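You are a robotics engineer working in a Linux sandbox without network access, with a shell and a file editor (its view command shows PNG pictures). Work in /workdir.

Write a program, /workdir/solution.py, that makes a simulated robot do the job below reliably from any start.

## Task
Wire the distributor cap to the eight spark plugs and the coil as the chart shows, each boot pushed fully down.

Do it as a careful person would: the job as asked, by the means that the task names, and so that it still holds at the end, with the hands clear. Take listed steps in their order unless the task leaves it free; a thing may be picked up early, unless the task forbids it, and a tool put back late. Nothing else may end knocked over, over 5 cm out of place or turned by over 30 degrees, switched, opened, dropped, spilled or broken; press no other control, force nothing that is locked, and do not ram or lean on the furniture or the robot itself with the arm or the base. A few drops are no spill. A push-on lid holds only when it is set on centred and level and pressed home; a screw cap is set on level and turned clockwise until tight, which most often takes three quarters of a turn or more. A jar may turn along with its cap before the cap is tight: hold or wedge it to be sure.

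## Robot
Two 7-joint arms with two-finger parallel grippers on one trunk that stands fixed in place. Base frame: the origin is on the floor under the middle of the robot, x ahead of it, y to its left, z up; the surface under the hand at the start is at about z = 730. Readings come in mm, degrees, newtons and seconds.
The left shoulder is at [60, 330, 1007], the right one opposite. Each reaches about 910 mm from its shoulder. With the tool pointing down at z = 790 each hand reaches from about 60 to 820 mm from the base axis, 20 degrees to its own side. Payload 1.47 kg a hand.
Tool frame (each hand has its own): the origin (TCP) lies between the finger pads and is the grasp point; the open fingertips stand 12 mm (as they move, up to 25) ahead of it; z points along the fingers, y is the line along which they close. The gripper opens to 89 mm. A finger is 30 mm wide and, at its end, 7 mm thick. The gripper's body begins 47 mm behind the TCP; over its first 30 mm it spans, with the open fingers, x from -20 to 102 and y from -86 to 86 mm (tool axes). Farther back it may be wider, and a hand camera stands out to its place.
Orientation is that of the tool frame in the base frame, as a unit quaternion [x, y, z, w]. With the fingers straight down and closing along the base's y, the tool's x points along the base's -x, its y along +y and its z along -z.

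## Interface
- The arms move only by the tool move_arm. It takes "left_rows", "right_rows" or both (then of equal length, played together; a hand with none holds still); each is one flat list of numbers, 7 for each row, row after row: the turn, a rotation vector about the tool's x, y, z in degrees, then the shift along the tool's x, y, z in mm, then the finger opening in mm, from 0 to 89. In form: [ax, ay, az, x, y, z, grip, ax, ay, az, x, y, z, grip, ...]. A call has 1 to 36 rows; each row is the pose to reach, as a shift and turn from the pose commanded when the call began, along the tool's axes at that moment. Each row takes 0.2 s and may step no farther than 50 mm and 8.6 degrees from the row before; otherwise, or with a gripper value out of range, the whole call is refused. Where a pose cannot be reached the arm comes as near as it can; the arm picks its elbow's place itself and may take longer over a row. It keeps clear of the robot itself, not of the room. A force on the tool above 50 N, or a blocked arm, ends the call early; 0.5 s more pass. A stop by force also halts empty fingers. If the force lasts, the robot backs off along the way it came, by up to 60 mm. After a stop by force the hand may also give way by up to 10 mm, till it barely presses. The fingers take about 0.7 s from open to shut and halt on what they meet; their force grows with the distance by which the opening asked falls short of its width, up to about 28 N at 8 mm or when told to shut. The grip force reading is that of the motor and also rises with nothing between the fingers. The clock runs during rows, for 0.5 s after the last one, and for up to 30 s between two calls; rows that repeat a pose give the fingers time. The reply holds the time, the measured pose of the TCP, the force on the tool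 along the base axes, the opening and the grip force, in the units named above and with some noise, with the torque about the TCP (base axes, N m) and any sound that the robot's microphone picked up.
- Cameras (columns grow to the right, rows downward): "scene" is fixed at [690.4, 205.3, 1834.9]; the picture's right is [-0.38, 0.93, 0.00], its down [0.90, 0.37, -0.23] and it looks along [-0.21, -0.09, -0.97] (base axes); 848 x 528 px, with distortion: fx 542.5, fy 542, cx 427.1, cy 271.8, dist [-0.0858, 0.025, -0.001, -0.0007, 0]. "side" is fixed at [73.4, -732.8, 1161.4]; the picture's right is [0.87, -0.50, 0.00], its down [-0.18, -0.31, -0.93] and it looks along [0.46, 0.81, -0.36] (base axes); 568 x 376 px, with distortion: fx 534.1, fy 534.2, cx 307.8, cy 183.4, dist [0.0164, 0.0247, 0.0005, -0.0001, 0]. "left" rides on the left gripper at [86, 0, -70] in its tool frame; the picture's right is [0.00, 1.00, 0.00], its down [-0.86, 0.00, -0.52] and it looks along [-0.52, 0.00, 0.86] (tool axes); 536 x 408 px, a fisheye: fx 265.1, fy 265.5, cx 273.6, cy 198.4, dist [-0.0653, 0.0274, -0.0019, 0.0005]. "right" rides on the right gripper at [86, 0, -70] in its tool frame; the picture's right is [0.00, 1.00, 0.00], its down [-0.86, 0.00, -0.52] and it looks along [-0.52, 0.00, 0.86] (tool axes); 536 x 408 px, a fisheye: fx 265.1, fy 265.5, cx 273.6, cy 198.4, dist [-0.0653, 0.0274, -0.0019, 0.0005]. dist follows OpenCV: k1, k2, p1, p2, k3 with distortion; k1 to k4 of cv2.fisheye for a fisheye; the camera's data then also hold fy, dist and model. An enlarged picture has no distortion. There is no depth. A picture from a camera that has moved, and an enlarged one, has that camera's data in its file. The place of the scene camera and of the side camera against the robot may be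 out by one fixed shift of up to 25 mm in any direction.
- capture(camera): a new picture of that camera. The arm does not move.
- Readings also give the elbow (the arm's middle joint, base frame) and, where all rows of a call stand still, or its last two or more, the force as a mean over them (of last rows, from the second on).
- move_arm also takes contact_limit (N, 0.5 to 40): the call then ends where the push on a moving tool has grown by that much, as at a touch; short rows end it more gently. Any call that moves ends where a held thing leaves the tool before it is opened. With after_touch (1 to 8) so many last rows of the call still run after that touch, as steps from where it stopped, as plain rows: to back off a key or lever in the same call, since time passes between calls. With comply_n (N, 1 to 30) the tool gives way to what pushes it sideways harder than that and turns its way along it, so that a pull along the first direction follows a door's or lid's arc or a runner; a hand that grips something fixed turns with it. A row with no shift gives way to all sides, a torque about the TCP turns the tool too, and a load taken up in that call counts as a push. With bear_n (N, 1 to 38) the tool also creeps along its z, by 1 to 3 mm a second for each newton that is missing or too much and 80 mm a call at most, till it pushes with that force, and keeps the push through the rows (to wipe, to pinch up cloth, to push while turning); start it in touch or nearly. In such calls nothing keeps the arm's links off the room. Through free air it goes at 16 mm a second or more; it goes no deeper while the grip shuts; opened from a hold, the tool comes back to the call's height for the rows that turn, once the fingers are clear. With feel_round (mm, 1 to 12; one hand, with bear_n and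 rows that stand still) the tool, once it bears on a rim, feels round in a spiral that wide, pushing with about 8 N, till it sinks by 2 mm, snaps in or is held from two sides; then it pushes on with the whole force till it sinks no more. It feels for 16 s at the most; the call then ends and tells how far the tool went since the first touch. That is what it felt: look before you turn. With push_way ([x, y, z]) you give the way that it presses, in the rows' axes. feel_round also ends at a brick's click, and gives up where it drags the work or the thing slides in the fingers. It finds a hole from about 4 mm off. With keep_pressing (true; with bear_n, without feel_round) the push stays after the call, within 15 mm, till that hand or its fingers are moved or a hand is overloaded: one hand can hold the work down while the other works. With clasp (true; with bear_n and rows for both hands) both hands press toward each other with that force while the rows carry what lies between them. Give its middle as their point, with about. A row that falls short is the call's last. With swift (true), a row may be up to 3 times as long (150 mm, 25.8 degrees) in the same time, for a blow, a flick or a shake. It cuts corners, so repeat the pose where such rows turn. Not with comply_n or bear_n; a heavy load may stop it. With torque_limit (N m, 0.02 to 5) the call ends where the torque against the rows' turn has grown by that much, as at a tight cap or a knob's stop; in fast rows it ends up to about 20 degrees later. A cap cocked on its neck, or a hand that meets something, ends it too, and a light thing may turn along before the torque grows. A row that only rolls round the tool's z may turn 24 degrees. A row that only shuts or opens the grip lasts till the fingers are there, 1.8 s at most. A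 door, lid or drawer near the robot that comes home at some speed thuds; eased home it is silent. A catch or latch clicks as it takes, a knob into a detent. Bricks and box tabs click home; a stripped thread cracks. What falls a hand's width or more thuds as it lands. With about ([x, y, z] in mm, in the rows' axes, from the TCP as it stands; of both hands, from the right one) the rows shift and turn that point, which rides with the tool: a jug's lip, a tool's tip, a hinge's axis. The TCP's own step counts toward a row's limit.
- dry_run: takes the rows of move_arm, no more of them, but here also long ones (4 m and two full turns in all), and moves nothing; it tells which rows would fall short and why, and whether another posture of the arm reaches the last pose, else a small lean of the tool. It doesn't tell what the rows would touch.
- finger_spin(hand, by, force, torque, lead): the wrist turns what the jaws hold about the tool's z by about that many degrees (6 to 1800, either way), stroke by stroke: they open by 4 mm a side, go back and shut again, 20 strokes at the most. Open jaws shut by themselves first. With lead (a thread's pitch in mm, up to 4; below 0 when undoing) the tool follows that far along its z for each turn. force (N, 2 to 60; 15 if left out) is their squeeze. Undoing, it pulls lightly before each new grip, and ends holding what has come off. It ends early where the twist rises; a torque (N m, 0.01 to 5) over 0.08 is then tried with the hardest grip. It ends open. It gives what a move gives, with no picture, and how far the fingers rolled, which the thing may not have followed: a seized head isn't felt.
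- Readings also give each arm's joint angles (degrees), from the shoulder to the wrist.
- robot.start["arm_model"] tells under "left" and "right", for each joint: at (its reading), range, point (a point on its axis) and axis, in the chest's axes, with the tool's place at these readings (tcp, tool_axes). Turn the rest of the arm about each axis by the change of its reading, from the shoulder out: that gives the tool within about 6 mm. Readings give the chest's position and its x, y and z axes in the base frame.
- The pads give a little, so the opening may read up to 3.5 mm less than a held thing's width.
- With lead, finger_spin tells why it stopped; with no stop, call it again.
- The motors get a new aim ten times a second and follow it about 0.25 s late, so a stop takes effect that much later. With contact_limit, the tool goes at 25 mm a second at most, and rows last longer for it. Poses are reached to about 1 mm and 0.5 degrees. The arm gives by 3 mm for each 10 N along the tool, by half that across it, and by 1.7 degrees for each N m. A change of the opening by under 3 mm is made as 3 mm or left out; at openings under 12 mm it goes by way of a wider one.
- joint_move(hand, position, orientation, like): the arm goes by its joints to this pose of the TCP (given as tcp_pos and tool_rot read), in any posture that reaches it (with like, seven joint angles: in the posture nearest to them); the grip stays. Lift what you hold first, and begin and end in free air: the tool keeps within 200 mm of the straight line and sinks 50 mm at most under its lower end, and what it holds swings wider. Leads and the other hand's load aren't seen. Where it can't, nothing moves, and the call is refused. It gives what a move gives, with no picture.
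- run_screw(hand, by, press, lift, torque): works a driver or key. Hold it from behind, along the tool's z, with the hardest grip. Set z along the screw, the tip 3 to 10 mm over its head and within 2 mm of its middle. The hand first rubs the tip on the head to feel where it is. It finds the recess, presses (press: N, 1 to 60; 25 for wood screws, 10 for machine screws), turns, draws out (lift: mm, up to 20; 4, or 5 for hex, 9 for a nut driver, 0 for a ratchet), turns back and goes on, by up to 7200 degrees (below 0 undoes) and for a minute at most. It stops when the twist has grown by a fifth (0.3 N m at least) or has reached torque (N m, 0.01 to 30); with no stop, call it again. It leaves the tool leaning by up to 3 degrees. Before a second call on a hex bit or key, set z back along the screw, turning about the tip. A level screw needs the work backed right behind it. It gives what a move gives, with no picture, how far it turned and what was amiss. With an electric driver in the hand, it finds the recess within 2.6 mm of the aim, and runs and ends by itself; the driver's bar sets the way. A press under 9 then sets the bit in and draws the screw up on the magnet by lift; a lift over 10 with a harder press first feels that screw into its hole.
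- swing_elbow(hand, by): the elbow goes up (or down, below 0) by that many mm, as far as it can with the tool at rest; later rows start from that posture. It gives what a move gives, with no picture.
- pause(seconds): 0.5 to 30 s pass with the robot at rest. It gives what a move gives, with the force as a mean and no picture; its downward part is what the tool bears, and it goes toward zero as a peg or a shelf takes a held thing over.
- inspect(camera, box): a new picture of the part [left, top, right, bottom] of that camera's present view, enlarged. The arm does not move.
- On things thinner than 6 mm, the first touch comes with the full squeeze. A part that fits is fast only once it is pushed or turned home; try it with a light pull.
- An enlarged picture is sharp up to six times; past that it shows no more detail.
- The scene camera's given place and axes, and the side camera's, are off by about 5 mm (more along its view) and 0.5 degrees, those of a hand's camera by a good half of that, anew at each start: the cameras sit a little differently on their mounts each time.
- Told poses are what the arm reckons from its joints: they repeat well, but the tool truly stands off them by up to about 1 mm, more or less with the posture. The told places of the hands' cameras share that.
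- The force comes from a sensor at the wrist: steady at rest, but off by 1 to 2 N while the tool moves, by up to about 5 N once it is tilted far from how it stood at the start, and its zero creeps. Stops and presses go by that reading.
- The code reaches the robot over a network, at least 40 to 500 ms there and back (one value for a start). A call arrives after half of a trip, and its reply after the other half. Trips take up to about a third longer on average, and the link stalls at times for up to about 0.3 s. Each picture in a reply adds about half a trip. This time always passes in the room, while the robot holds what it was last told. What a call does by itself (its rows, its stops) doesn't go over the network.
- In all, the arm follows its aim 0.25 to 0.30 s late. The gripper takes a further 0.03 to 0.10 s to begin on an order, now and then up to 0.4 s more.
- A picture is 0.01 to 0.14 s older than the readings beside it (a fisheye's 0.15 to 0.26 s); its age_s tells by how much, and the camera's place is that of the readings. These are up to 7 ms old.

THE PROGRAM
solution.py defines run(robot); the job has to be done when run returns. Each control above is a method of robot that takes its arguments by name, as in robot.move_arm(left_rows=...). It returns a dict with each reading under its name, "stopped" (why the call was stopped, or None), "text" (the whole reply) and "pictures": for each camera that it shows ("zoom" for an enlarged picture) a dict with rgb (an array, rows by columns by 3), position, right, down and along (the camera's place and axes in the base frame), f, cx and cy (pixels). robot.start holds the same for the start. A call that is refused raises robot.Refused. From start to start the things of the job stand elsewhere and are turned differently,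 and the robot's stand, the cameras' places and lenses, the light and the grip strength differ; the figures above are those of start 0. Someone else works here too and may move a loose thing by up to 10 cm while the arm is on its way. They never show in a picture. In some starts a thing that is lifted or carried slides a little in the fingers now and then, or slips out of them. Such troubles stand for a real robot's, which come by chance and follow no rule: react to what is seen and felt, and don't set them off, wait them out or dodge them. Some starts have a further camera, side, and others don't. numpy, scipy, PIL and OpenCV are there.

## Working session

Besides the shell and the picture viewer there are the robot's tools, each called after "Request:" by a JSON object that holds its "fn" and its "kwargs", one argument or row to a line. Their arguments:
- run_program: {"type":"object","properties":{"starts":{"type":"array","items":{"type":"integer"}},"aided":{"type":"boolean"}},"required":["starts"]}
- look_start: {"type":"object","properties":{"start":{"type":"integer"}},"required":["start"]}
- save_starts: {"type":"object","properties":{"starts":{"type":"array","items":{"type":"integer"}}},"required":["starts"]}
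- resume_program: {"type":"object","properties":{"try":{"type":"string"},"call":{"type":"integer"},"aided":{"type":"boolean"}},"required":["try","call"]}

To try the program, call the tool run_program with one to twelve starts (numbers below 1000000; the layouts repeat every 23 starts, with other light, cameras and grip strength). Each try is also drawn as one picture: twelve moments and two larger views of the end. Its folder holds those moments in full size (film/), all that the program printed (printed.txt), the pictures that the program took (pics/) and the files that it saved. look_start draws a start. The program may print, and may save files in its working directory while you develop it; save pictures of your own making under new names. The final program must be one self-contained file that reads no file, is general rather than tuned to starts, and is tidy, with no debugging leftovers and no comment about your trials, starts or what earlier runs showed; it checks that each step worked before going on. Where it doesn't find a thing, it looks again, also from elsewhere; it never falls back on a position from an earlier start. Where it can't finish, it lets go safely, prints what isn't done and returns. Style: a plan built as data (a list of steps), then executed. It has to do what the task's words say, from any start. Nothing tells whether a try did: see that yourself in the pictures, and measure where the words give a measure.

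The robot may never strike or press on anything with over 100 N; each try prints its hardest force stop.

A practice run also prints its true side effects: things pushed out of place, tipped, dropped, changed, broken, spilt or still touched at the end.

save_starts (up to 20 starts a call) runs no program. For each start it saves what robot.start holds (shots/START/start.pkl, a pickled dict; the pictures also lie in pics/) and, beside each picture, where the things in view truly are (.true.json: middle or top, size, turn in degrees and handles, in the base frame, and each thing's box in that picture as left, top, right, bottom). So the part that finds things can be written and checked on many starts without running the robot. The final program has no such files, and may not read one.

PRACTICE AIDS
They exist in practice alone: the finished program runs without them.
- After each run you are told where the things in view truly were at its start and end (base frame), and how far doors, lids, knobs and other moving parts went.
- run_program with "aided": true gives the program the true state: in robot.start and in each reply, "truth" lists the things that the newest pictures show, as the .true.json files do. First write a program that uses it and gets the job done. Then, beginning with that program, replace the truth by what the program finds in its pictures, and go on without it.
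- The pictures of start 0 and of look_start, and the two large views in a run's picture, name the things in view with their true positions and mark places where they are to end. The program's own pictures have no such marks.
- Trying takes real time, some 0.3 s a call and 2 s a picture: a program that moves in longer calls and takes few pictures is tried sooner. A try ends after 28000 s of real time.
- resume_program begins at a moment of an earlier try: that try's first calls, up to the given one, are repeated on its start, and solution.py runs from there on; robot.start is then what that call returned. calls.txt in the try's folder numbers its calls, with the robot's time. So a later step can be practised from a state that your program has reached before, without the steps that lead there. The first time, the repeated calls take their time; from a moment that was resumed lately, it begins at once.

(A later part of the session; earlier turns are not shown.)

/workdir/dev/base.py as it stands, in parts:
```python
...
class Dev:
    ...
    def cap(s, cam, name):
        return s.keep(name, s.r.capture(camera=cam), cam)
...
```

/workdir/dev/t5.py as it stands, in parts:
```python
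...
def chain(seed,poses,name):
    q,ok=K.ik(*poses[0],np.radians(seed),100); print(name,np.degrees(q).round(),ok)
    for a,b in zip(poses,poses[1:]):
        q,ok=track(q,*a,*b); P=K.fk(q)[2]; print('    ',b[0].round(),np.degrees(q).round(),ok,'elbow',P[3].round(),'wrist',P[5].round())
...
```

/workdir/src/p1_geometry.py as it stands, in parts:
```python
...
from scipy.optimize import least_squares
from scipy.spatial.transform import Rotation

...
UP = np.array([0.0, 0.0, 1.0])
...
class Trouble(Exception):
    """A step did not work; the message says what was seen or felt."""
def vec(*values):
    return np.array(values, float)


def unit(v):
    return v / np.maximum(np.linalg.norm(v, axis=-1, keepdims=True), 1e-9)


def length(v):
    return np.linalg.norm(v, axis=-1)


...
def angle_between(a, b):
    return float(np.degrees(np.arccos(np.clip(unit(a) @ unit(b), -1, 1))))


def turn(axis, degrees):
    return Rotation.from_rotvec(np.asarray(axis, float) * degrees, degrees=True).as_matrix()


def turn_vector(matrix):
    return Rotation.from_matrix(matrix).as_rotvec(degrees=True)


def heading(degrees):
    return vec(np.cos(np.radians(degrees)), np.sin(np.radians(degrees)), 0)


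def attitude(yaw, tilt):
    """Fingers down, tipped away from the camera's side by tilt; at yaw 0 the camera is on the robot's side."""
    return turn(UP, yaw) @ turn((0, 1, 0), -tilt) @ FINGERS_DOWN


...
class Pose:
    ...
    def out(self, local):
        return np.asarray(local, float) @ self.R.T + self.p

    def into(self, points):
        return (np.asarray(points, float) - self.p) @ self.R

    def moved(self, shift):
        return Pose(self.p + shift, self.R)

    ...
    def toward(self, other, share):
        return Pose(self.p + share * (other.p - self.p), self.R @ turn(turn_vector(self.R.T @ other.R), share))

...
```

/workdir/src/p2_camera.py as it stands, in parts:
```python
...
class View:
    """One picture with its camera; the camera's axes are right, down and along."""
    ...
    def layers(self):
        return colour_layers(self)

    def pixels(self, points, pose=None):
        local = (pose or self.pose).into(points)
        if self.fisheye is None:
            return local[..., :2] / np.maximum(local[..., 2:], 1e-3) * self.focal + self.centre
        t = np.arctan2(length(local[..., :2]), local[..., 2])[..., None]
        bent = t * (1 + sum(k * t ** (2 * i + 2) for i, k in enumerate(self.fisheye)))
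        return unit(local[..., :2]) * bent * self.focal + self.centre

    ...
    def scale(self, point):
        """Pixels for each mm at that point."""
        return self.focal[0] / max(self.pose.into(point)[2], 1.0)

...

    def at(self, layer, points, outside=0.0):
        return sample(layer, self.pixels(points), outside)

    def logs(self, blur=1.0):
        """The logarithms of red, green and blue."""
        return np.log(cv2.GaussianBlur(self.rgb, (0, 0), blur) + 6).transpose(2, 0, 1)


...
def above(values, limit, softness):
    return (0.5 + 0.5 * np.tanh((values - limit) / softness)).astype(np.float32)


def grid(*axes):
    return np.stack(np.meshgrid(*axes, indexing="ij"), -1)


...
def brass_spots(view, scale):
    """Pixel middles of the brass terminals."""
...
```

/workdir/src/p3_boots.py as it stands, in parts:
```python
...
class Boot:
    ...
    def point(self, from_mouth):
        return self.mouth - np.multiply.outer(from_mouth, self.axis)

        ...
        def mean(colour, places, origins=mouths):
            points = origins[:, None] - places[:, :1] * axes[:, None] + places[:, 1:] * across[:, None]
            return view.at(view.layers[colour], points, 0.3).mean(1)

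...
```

View /workdir/v/a.png

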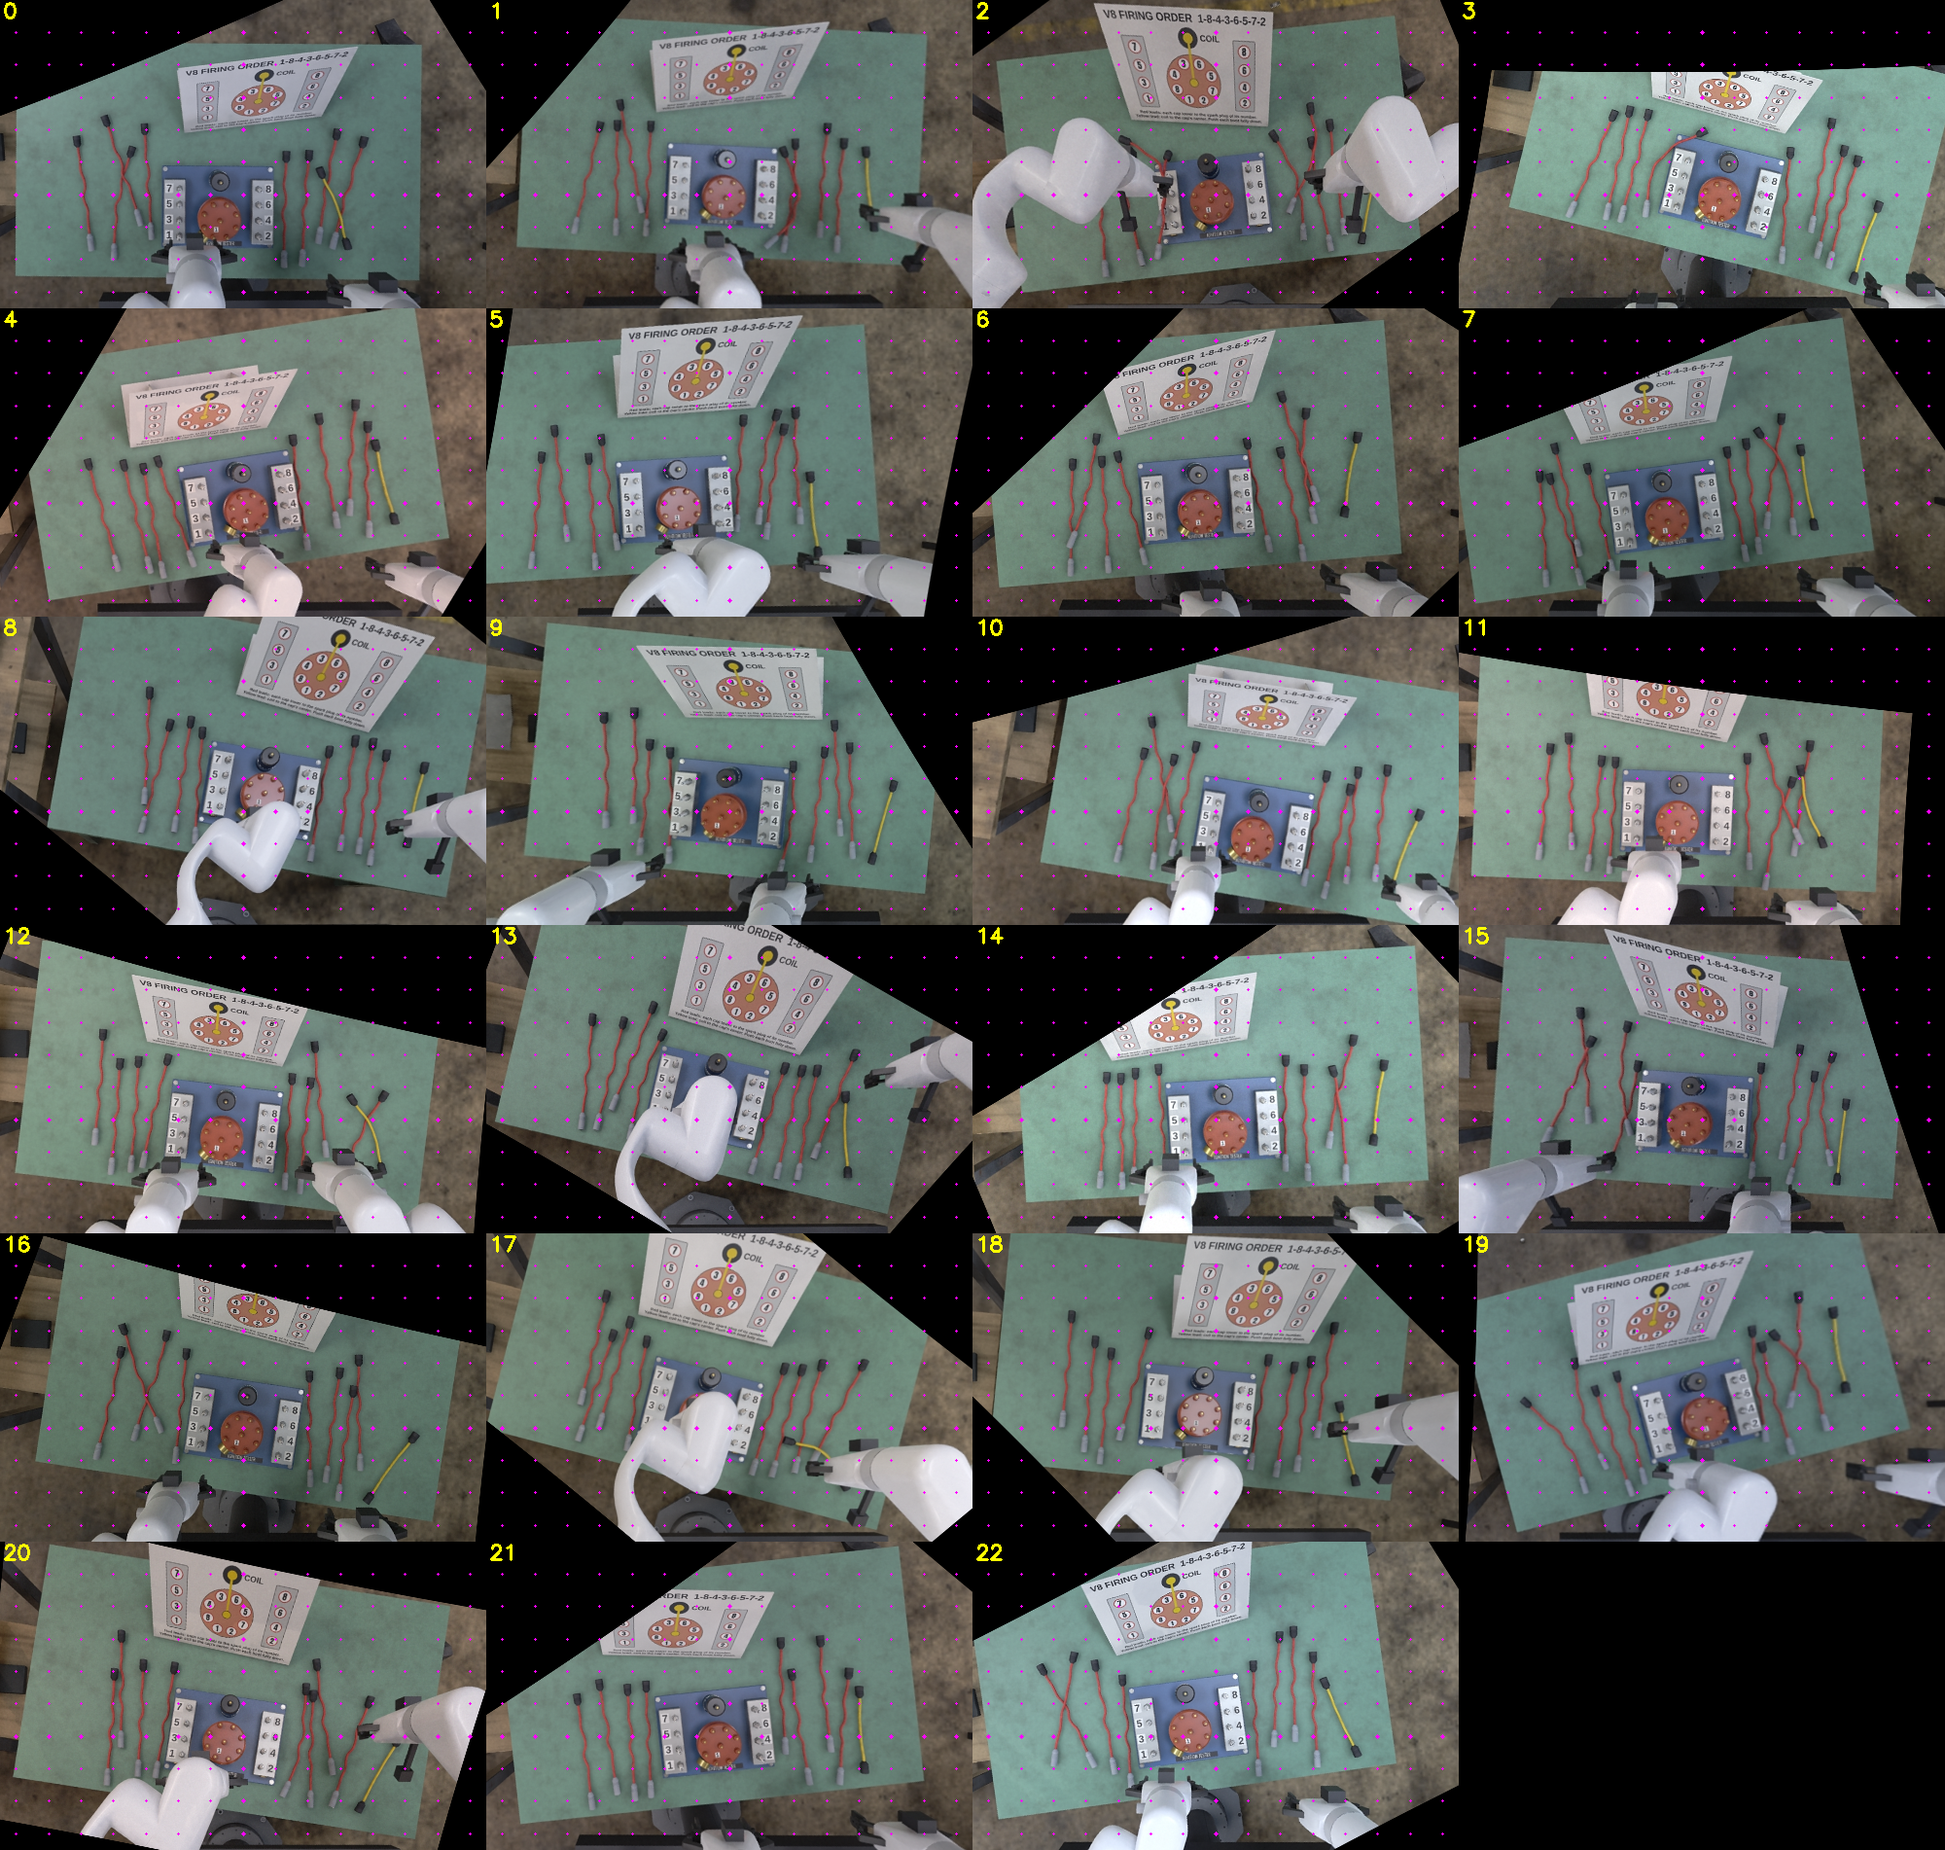

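```bash
cd /workdir; cat > src/p4_bench.py <<'E'

# ---------------------------------------------------------------- the test bench
# Its frame has the origin on the table under the cap's middle, x toward the coil, y to the odd plugs.

FIRING_ORDER = (1, 8, 4, 3, 6, 5, 7, 2)
TOWER_RING = 49.0
BRASS_HEIGHT = 96.5
CAP_TOP = 78.0
CAP_RADIUS = 62.0


@dataclass(frozen=True)
class Post:
    """A terminal. top is the height of its tip, seat that of a boot's mouth when it is fully down."""
    name: str
    x: float
    y: float
    top: float
    seat: float
    kind: Kind

    def at(self, height):
        return vec(self.x, self.y, height)


def bench_posts(first_tower):
    """All terminals by name; the towers go clockwise in firing order from the bearing of number 1."""
    posts = [Post("centre", 0, 0, 98, 81, BLACK), Post("coil", 110, 0, 97.2, 80.2, BLACK)]
    for step, number in enumerate(FIRING_ORDER):
        x, y, _ = TOWER_RING * heading(first_tower - 45 * step)
        posts.append(Post(f"tower {number}", x, y, 98, 81, BLACK))
        posts.append(Post(f"plug {number}", 45 * ((number - 1) // 2) - 50, 115 if number % 2 else -115, 95, 62, GREY))
    return {post.name: post for post in posts}


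BRASS = np.array([TOWER_RING * heading(22.5 + 45 * i) for i in range(8)] + [vec(0, 0, 0), vec(110, 0, -0.8)]) + BRASS_HEIGHT * UP


def balls(points, radius):
    """Rows of x, y, z and radius."""
    points = np.reshape(points, (-1, 3))
    return np.column_stack([points, np.full(len(points), radius)])


def rod(start, end, radius, spacing):
    return balls(np.linspace(start, end, int(length(np.subtract(end, start)) / spacing) + 2), radius)


def shell(low, high, spacing):
    """Points on the faces of a box."""
    points = grid(*(np.linspace(a, b, int((b - a) / spacing) + 2) for a, b in zip(low, high))).reshape(-1, 3)
    return points[np.any(np.isclose(points, low) | np.isclose(points, high), axis=1)]


def drum(x, radius, top):
    rings = [(r, top) for r in np.arange(radius, 0, -12)] + [(radius, z) for z in np.arange(top, 10, -14)]
    return [vec(x, 0, z) + r * heading(a) for r, z in rings for a in np.arange(0, 360, 600 / r)]


def bench_shape(posts):
    """The bench as a cloud of balls, with the room that the chart behind it may take up."""
    parts = [shell((-72, y, 6), (107, y + 49, 45), 11) for y in (98, -147)]
    parts += [grid(np.arange(-94, 156, 12), np.linspace(-149, 149, 26), [6.0]), drum(0, CAP_RADIUS - 1, CAP_TOP - 1), drum(110, 29, 76)]
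    shape = [balls(part, 1.0) for part in parts] + [balls(vec(-56, 46, 38), 21.0)]
    for post in posts.values():
        shape += [rod(post.at(post.seat), post.at(post.top - 13), 7.0, 5), balls(post.at(post.top - 4), 4.0)]
        if post.kind is GREY:
            shape.append(balls(post.at(50), 11.0))
    shape += [rod((255 + 0.3 * z, -290, z), (255 + 0.3 * z, 290, z), 15.0, 30) for z in range(15, 280, 30)]
    return np.vstack(shape)


def boot_shape(boot):
    r = boot.kind.radius
    return rod(boot.point(r / 2), boot.point(boot.kind.length - r), r, 5)


def find_cap(view, table):
    """The middle of the round orange cap in a picture from above, or None."""
    places = grid(np.arange(200, 800, 2.0), np.arange(-400, 400, 2.0), [table + CAP_TOP])[:, :, 0]
    orange = (view.at(view.layers["red"], places) > 0.3).astype(np.uint8)
    depth = 2 * cv2.distanceTransform(cv2.morphologyEx(orange, cv2.MORPH_CLOSE, np.ones((11, 11))), cv2.DIST_L2, 5)
    best = np.unravel_index(depth.argmax(), depth.shape)
    return places[best] - CAP_TOP * UP if 0.75 < depth[best] / CAP_RADIUS < 1.3 else None


def brass_misses(view, spots, bench, camera=None):
    """For each brass terminal, the nearest spot seen and how far off it is in mm."""
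    gaps = length(view.pixels(bench.out(BRASS), camera)[:, None] - spots) / view.scale(bench.out(BRASS[8]))
    return spots[gaps.argmin(1)], gaps.min(1)


def rough_bench(view, cap):
    """The bench's frame from one picture of the brass terminals, or None."""
    spots = brass_spots(view, view.scale(cap + BRASS_HEIGHT * UP))
    if len(spots) < 8:
        return None
    rays = view.rays(spots)
    tips = view.pose.p + rays * ((cap[2] + BRASS_HEIGHT - view.pose.p[2]) / rays[:, 2:])
    guesses = [Pose(tip - BRASS_HEIGHT * UP, turn(UP, yaw)) for tip in tips for yaw in range(-180, 180, 2)]
    costs = [np.minimum(brass_misses(view, spots, guess)[1], 8).sum() for guess in guesses]
    best = guesses[np.argmin(costs)]
    misses = brass_misses(view, spots, best)[1]
    return best if misses[-1] < 6 and np.sum(misses < 5) >= 8 else None


def adjust_bench(views, rough):
    """The bench's frame and the error of the camera's mount, from pictures of the terminals from all round."""
    spots = [brass_spots(view, view.scale(rough.out(BRASS[8]))) for view in views]
    seen = [(view, found) for view, found in zip(views, spots) if len(found)]

    def unpack(x):
        return Pose(rough.p + x[:3], rough.R @ turn(UP, x[3])), Pose(x[4:7], turn(x[7:], 1))

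    def misses(x, pairs):
        bench, error = unpack(x)
        gaps = [(view.pixels(bench.out(BRASS[ok]), view.pose.then(error)) - found) / view.scale(bench.out(BRASS[8]))
                for view, ok, found in pairs]
        return np.concatenate([np.vstack(gaps).ravel() / 0.3, x[4:7] / 3, x[7:] / 0.3])

    x = np.zeros(10)
    for gate in (16, 8, 3, 1.5):
        bench, error = unpack(x)
        matches = [brass_misses(view, found, bench, view.pose.then(error)) for view, found in seen]
        pairs = [(view, gaps < gate, near[gaps < gate]) for (view, _), (near, gaps) in zip(seen, matches)]
        if sum(ok.sum() >= 6 for _, ok, _ in pairs) < 4:
            raise Trouble("the brass terminals do not show clearly enough")
        x = least_squares(misses, x, loss="soft_l1", args=(pairs,)).x
    return unpack(x)


def first_tower(view, bench):
    """The bearing of the tower that the white label on the cap marks as number 1."""
    bearings = 22.5 + 45 * np.arange(8)
    patch = grid(np.arange(-5, 6.0), np.arange(-5, 6.0), [CAP_TOP]).reshape(-1, 3)
    r, g, b = view.logs()
    white = above(b - r, -0.1, 0.05)
    shares = [view.at(white, bench.out(patch + 27 * heading(bearing))).mean() for bearing in bearings]
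    if max(shares) < 0.5:
        raise Trouble("the label of tower 1 does not show")
    return bearings[np.argmax(shares)]
E
cat > src/p5_arms.py <<'E'

# ---------------------------------------------------------------- arms

ELBOW_SEEDS = [(20, 0, 0, 100, 0, 80), (5, -20, 0, 130, 0, 40), (40, -10, -10, 110, 0, 60), (-10, 20, 20, 100, -30, 70),
               (50, -10, -50, 110, -40, 70), (0, 20, -10, 90, 50, 70), (40, 20, -60, 100, 0, 80), (-30, 20, 40, 100, 20, 60)]


class Chain:
    """The seven joints of one arm; angles in degrees."""

    def __init__(self, start, hand):
        model = start["arm_model"][hand]
        chest = Pose(vec(*start["chest position"]), np.array(start["chest axes"], float).T)
        self.zero = vec(*model["at"])
        self.low, self.high = np.array(model["range"], float).T
        self.points = chest.out(model["point"])
        self.axes = unit(np.array(model["axis"]) @ chest.R.T)
        self.tool = Pose(chest.out(model["tcp"]), Rotation.from_matrix(chest.R @ np.array(model["tool_axes"]).T).as_matrix())

    def place(self, joints):
        """The tool's pose, and a point and the axis of each joint."""
        turns = Rotation.from_rotvec(self.axes * (joints - self.zero)[:, None], degrees=True).as_matrix()
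        R, shift = np.eye(3), np.zeros(3)
        points, axes = np.empty((7, 3)), np.empty((7, 3))
        for i in range(7):
            points[i], axes[i] = R @ self.points[i] + shift, R @ self.axes[i]
            R = R @ turns[i]
            shift = points[i] - R @ self.points[i]
        return Pose(shift, R).then(self.tool), points, axes

    def solve(self, goal, joints, tries=12):
        """The joints that reach the pose with the least change, or None."""
        for _ in range(tries):
            tool, points, axes = self.place(joints)
            error = np.append((goal.p - tool.p) / 300, np.radians(turn_vector(goal.R @ tool.R.T)))
            if length(error) < 2e-3:
                return joints
            slopes = np.vstack([np.cross(axes, tool.p - points).T / 300, axes.T])
            step = slopes.T @ np.linalg.solve(slopes @ slopes.T + 1e-3 * np.eye(6), error * min(1, 0.3 / length(error)))
            joints = np.clip(joints + np.degrees(step), self.low, self.high)
        return None

    def follow(self, joints, poses):
        """The postures on the way through these poses, or None where the arm cannot follow."""
        postures = []
        for pose in poses:
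            before, joints = joints, self.solve(pose, joints)
            if joints is None or abs(joints - before).max() > 30:
                return None
            postures.append(joints)
        return postures

    def margin(self, postures):
        """Degrees left to the nearest joint limit, a stretched elbow or a folded wrist."""
        q = np.reshape(postures, (-1, 7))
        return min((q - self.low).min(), (self.high - q).min(), q[:, 3].min() - 20, 145 - q[:, 5].max())


def fingertip(opening):
    return np.sqrt(55 ** 2 - (opening / 2 - 9) ** 2) - 30


def gripper_boxes(opening):
    """The gripper as boxes in the tool's frame, each a low and a high corner; the fingers come first."""
    half, tip = opening / 2, fingertip(opening)
    fingers = [((-15, half, tip - 40), (15, half + 7, tip)), ((-8, half, tip - 50), (8, half + 14, tip - 9)),
               ((-14, half, -55), (14, half + 25, tip - 42)), ((-9, half, -80), (9, 52 + 0.4 * opening, tip - 56))]
    mirrored = [((low[0], -high[1], low[2]), (high[0], -low[1], high[2])) for low, high in fingers]
    body = [((-26, -50, -75), (26, 50, -47)), ((-36, -50, -150), (36, 50, -75)), ((-57, -19, -145), (-30, 19, -84)),
            ((76, -20, -107), (109, 20, -68)), ((36, -15, -150), (80, 15, -92))]
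    return np.array(fingers + mirrored + body, float)


def box_gaps(boxes, points):
    """The distance of each point from the nearest box, below zero inside."""
    beyond = np.maximum(boxes[:, None, 0] - points, points - boxes[:, None, 1])
    return (length(np.maximum(beyond, 0)) + np.minimum(beyond.max(-1), 0)).min(0)


def link_balls(tool, points, axes):
    """The forearm and the wrist."""
    bend = points[4] + axes[4] * min(250.0, (points[3] - points[4]) @ axes[4])
    return np.vstack([rod(points[3], bend, 62, 50), rod(bend, points[4], 58, 50),
                      rod(points[4], tool.out((0, 0, -240)), 55, 40), rod(tool.out((0, 0, -240)), tool.out((0, 0, -180)), 45, 30)])


def gap_to(things, tool, boxes, links=None):
    """The least distance from a gripper, and from its arm's links, to a cloud of balls."""
    near = things[length(things[:, :3] - tool.out((0, 0, -60))) < 200 + things[:, 3]]
    gap = (box_gaps(boxes, tool.into(near[:, :3])) - near[:, 3]).min() if len(near) else 60.0
    if links is not None:
        gap = min(gap, (cdist(links[:, :3], things[:, :3]) - links[:, 3:] - things[:, 3]).min())
    return min(gap, 60.0)


def steps(start, goal, count=None):
    count = count or step_count(start, goal)
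    return [start.toward(goal, (i + 1) / count) for i in range(count)]


def step_count(start, goal, mm=40.0, degrees=7.5):
    shift, angle = start.gap(goal)
    return int(max(1, np.ceil(shift / mm), np.ceil(angle / degrees)))


def path_through(poses):
    return [poses[0]] + [pose for start, goal in zip(poses, poses[1:]) for pose in steps(start, goal)]


class Arm:
    """One arm: its readings, what it was last told, its camera and what it holds."""

    def __init__(self, start, hand):
        self.hand = hand
        self.side = 1 if hand == "left" else -1
        self.chain = Chain(start, hand)
        self.read(start)
        self.aim = self.pose
        self.opening = min(self.width, 89.0)
        self.lens = View(start["pictures"][hand])
        self.mount = self.pose.inverse().then(self.lens.pose)
        self.mount_error = Pose(np.zeros(3), np.eye(3))
        self.gains = np.ones(3, np.float32)
        self.bench = None
        self.held = None

    def read(self, reply):
        own = {key[len(self.hand) + 1:]: value for key, value in reply.items() if key.startswith(self.hand)}
        self.pose = Pose(vec(*own["tcp_pos"]), Rotation.from_quat(own["tool_rot"]).as_matrix())
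        self.joints = vec(*own["joint angles"])
        self.force = vec(*own.get("mean force", own["wrist_force"]))
        self.width = own["gripper_width"]
        self.squeeze = own["grasp_force"]

    def facing(self, yaw, tilt):
        """An attitude against the bench, with the yaw mirrored for the right arm."""
        return (self.bench.R if self.bench else np.eye(3)) @ attitude(self.side * yaw, tilt)

    def viewpoint(self, target, R, distance, off_axis=19.0):
        """The tool pose whose camera has the target at that distance, that many degrees toward the fingers from z."""
        return Pose(target - R @ (self.mount.p + distance * turn((0, 1, 0), -off_axis) @ UP), R)

    def shape(self, joints=None, opening=None):
        """The whole arm as a cloud of balls."""
        tool, points, axes = self.chain.place(self.joints if joints is None else joints)
        skin = np.vstack([shell(*box, 30) for box in gripper_boxes(opening or self.width)])
        return np.vstack([balls(tool.out(skin), 4.0), link_balls(tool, points, axes), rod(points[1], points[3], 65, 50)])


class Rig:
    """The robot's two arms, moved clear of the bench and of each other."""

    def __init__(self, robot):
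        self.robot = robot
        self.left, self.right = self.arms = [Arm(robot.start, hand) for hand in ("left", "right")]
        self.table = 730.0
        self.stands = np.vstack([rod(arm.chain.points[1] - 280 * UP, arm.chain.points[1], 65, 50) for arm in self.arms])
        self.things = balls(grid(np.arange(300, 900, 60), np.arange(-420, 480, 60), [self.table + 60]), 50.0)
        self.heard = ""

    def other(self, arm):
        return self.right if arm is self.left else self.left

    def read(self, reply, pressing=False):
        self.heard = " ".join(line for line in reply["text"].splitlines() if line.startswith("heard"))
        for arm in self.arms:
            arm.read(reply)
            if reply["stopped"] or not pressing:
                arm.aim = arm.pose
        return reply["stopped"]

    def wait(self, seconds, pressing=False):
        self.read(self.robot.pause(seconds=seconds), pressing)

    def gap(self, arm, postures, opening=None, other=None):
        """The least distance from the arm in these postures to the table, the bench and the other arm."""
        boxes = gripper_boxes(opening or arm.width)
        corners = np.array([corner for box in boxes for corner in product(*box.T)])
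        robot = np.vstack([self.other(arm).shape() if other is None else other, self.stands]) + (0, 0, 0, 8)
        things = np.vstack([self.things, robot])
        least = 60.0
        for joints in postures:
            tool, points, axes = arm.chain.place(joints)
            links = link_balls(tool, points, axes)
            least = min(least, gap_to(things, tool, boxes, links), tool.out(corners)[:, 2].min() - self.table,
                        (links[:, 2] - links[:, 3]).min() - self.table)
        return least

    def ease(self, arm, joints, poses, opening=None, other=None):
        """How freely the arm goes from a posture through these poses; below zero, it cannot."""
        postures = arm.chain.follow(joints, path_through(poses))
        if postures is None:
            return -100.0
        margin = arm.chain.margin(postures) - 3
        if margin < 0:
            return margin
        gap = self.gap(arm, postures, opening, other)
        return gap - 1 if gap < -1 else min(margin, 22) + min(gap + 1, 8)

    def postures(self, arm, poses, opening=None, other=None):
        """Postures at the first pose from which the arm can go through the rest, each with its ease, best first."""
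        mirror = vec(arm.side, 1, arm.side, 1, arm.side, 1, arm.side) if MIRRORED else np.ones(7)
        found = []
        for seed in ELBOW_SEEDS:
            guesses = [vec(*seed, wrist) * mirror for wrist in (-130, -45, 45, 130)]
            guess = min(guesses, key=lambda joints: arm.chain.place(joints)[0].gap(poses[0])[1])
            joints = arm.chain.solve(poses[0], guess, 40)
            if joints is not None:
                found.append((self.ease(arm, joints, poses, opening, other), joints))
        return sorted((item for item in found if item[0] >= 0), key=lambda item: -item[0])

    def play(self, paths, pressing=False, **options):
        """Plays equally long lists of poses, one for each arm given; returns why it was stopped, or None."""
        for first in range(0, len(next(iter(paths.values()))), 36):
            rows = {}
            for arm, path in paths.items():
                part = path[first:first + 36]
                rows[f"{arm.hand}_rows"] = [float(value) for pose in part for value in (
                    *turn_vector(arm.aim.R.T @ pose.R), *arm.aim.into(pose.p), arm.opening)]
                arm.aim = part[-1]
            stopped = self.read(self.robot.move_arm(**rows, **options), pressing)
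            if stopped:
                return stopped
        return None

    def move(self, goals, speed=1.0):
        """Moves each arm given straight to its goal, starting and ending gently."""
        count = max(step_count(arm.aim, goal, 30 * speed, 5.5 * min(speed, 1)) for arm, goal in goals.items())
        even = np.arange(1, count + 1) / count
        shares = even - 0.5 * np.sin(2 * np.pi * even) / (2 * np.pi)
        stopped = self.play({arm: [arm.aim.toward(goal, share) for share in shares] for arm, goal in goals.items()})
        for arm, goal in goals.items():
            if stopped or max(arm.pose.gap(goal)) > 8:
                raise Trouble(f"the {arm.hand} arm did not arrive: {stopped or 'out of reach'}")

    def swing_to(self, arm, goal, joints):
        """Goes by the joints to a posture at the goal if the way there is free; tells whether it did."""
        way = np.linspace(arm.joints, joints, int(abs(joints - arm.joints).max() / 6) + 2)
        if self.gap(arm, way) < 15:
            return False
        try:
            stopped = self.read(self.robot.joint_move(
                hand=arm.hand, position=goal.p.tolist(), orientation=Rotation.from_matrix(goal.R).as_quat().tolist(),
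                like=joints.tolist()))
        except self.robot.Refused:
            return False
        if stopped:
            raise Trouble(f"the {arm.hand} arm did not arrive: {stopped}")
        return True

    def travel(self, arm, poses, opening=None, other=None):
        """Takes the arm to the first pose, in a posture from which it can go on through the others."""
        for _ in range(3):
            there = arm.chain.follow(arm.joints, path_through([arm.pose, poses[0]]))
            straight = -1
            if there and arm.chain.margin(there) > 3 and self.gap(arm, there[1:]) > 5:
                straight = self.ease(arm, there[-1], poses, opening, other)
            choices = [] if straight > 15 else self.postures(arm, poses, opening, other)
            for ease, joints in choices:
                if (straight < 0 or ease > straight + 6) and min(arm.pose.p[2], poses[0].p[2]) > self.table + 170:
                    if self.swing_to(arm, poses[0], joints):
                        return
            if straight >= 0:
                return self.move({arm: poses[0]})
            if not choices:
                break
            self.rise(arm)
        raise Trouble(f"the {arm.hand} arm finds no free way")

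    def rise(self, arm):
        """Takes the hand higher and toward its own side."""
        for shift in ((0, 80, 120), (0, 0, 120), (0, 120, 30), (-60, 60, 40), (0, 0, 50)):
            goal = arm.pose.moved(vec(shift[0], arm.side * shift[1], shift[2]))
            way = arm.chain.follow(arm.joints, steps(arm.pose, goal))
            if way and self.gap(arm, way) >= min(self.gap(arm, [arm.joints]), 10) - 1:
                return self.move({arm: goal})
        raise Trouble(f"the {arm.hand} arm finds no free way")

    def grip(self, arm, opening, pressing=False):
        arm.opening = opening
        self.play({arm: [arm.aim]}, pressing)

    def look(self, arm, target, radius, aspect=1.0):
        """An enlarged picture from a hand's camera of what lies within that radius of the target, or None."""
        camera = arm.pose.then(arm.mount)
        middle = arm.lens.pixels(target, camera)
        half = vec(aspect, 1) * max(40, arm.lens.focal[0] * np.arctan2(radius, length(target - camera.p)))
        low, high = np.maximum(middle - half, 0), np.minimum(middle + half, arm.lens.size)
        if np.any(high - low < 50) or angle_between(target - camera.p, camera.R[:, 2]) > 58:
            return None
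        view = View(self.robot.inspect(camera=arm.hand, box=[int(v) for v in (*low, *high)])["pictures"]["zoom"])
        view.rgb *= arm.gains
        view.pose = view.pose.then(arm.mount_error)
        for hand in self.arms:
            boxes = gripper_boxes(hand.width)
            for low, high in boxes[:-2] if hand is arm else boxes:
                view.hide(hand.pose.out(shell(low - 0.8, high + 0.8, 30)))
        return view
E
python3 - <<'E'
s=open('/workdir/src/p1_geometry.py').read()
s=s.replace('''    def moved(self''','''    def then(self, other):
        return Pose(self.out(other.p), self.R @ other.R)

    def inverse(self):
        return Pose(-self.p @ self.R, self.R.T)

    def moved(self''').replace('from scipy.spatial.transform','from scipy.spatial.distance import cdist\nfrom scipy.spatial.transform')
open('/workdir/src/p1_geometry.py','w').write(s)
s=open('/workdir/src/p2_camera.py').read()
s=s.replace('''    def at(self, layer''','''    def hide(self, points):
        """Marks what the hull of these points covers as hidden."""
        ahead = points[self.pose.into(points)[:, 2] > 5]
        if len(ahead) > 2:
            cv2.fillConvexPoly(self.hidden, cv2.convexHull(np.clip(self.pixels(ahead), -3e4, 3e4).astype(np.int32)), 1.0)

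    def at(self, layer''')
open('/workdir/src/p2_camera.py','w').write(s)
s=open('/workdir/src/p5_arms.py').read()
s=s.replace('''        mirror = vec(arm.side, 1, arm.side, 1, arm.side, 1, arm.side) if MIRRORED else np.ones(7)
''','').replace(' * mirror for',' for')
open('/workdir/src/p5_arms.py','w').write(s)
E
cat runs/009_start0/printed.txt | head -8; cat runs/009_start0/calls.txt | head -5; ls runs/009_start0/pics | head; cat dev/t5.py | head -50
```

```text
go [ 400  400 1100] err [-0.4  1.  -0.4] rot 0.36 n 6 t 1.8 F [0.1, -0.3, -0.2] 88.8 None [58.4, -43.8, -45.3, 117.2, -29.4, 95.8, -161.0] []
go [ 420. -330. 1030.] err [ 0.2  1.  -0.2] rot 0.11 n 6 t 4.5 F [0.0, 0.3, 0.2] 15.9 None [42.4, -28.8, -34.3, 128.5, -16.2, 76.6, -123.9] []
     rest [ 0.3  1.  -0.1] [0.0, 0.4, 0.1]
     rest [ 0.3  1.  -0.1] [-0.1, 0.2, 0.1]
go [ 420. -330. 1030.] err [ 0.2 -0.3 -0.5] rot 0.16 n 13 t 11.2 F [0.2, 0.3, 0.1] 15.9 None [25.0, -24.8, -20.9, 128.9, -8.9, 74.7, -41.0] []
     rest [ 0.3 -0.3 -0.4] [0.3, 0.3, 0.2]
     rest [ 0.2 -0.3 -0.4] [0.2, 0.3, 0.2]
go [ 420. -330. 1030.] err [ 0.2 -0.3 -0.4] rot 0.11 n 1 t 15.0 F [0.1, 0.2, 0.1] 32.1 None [25.0, -24.8, -20.8, 128.9, -8.9, 74.7, -41.0] []
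1 1.8 s move_arm
2 4.5 s move_arm
3 5.7 s pause
4 6.8 s pause
5 6.9 s inspect
000_left.json
000_left.png
000_right.json
000_right.png
000_scene.json
000_scene.png
000_side.json
000_side.png
006_zoom.json
006_zoom.png
exec(open('/workdir/dev/base.py').read()); exec(open('/workdir/dev/kin.py').read())
s=pickle.load(open('shots/0/start.pkl','rb')); K=Kin(s,'left')
def tool(yaw,tilt): return rz(yaw)@ry(-tilt)@DOWN   # tilt>0: points away from camera side
def track(q,p0,R0,p1,R1):
    w=Rot.from_matrix(R0.T@R1).as_rotvec(); n=int(max(np.linalg.norm(p1-p0)/25,np.degrees(np.linalg.norm(w))/5))+1; good=True
    for t in np.arange(1,n+1)/n:
        q,ok=K.ik(p0+(p1-p0)*t,R0@Rot.from_rotvec(w*t).as_matrix(),q); good&=ok
    return q,good
def chain(seed,poses,name):
    q,ok=K.ik(*poses[0],np.radians(seed),100); print(name,np.degrees(q).round(),ok)
    for a,b in zip(poses,poses[1:]):
        q,ok=track(q,*a,*b); P=K.fk(q)[2]; print('    ',b[0].round(),np.degrees(q).round(),ok,'elbow',P[3].round(),'wrist',P[5].round())
A=np.array
for cx,cy in [(420,-105),(420,166),(540,-105),(540,130)]:
    print('cap',cx,cy)
    chain([20,0,0,100,0,80,30],[(A([cx+0,cy+280,1000.]),tool(180,-31)),(A([cx-100,cy+380,760.]),tool(180,10)),(A([cx-50,cy+300,1000.]),tool(150,10)),(A([cx,cy+150,1200.]),tool(90,-45)@np.eye(3)),(A([cx,cy+130,835.]),tool(90,-75))],'holder')
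    chain([40,-10,-10,110,0,60,-140],[(A([cx-60,cy+40,1090.]),tool(0,30)),(A([cx,cy,1020.]),tool(0,30)),(A([cx+45,cy-18,840.]),tool(0,30)),(A([cx-45,cy-18,840.]),tool(-15,30))],'catch')
```

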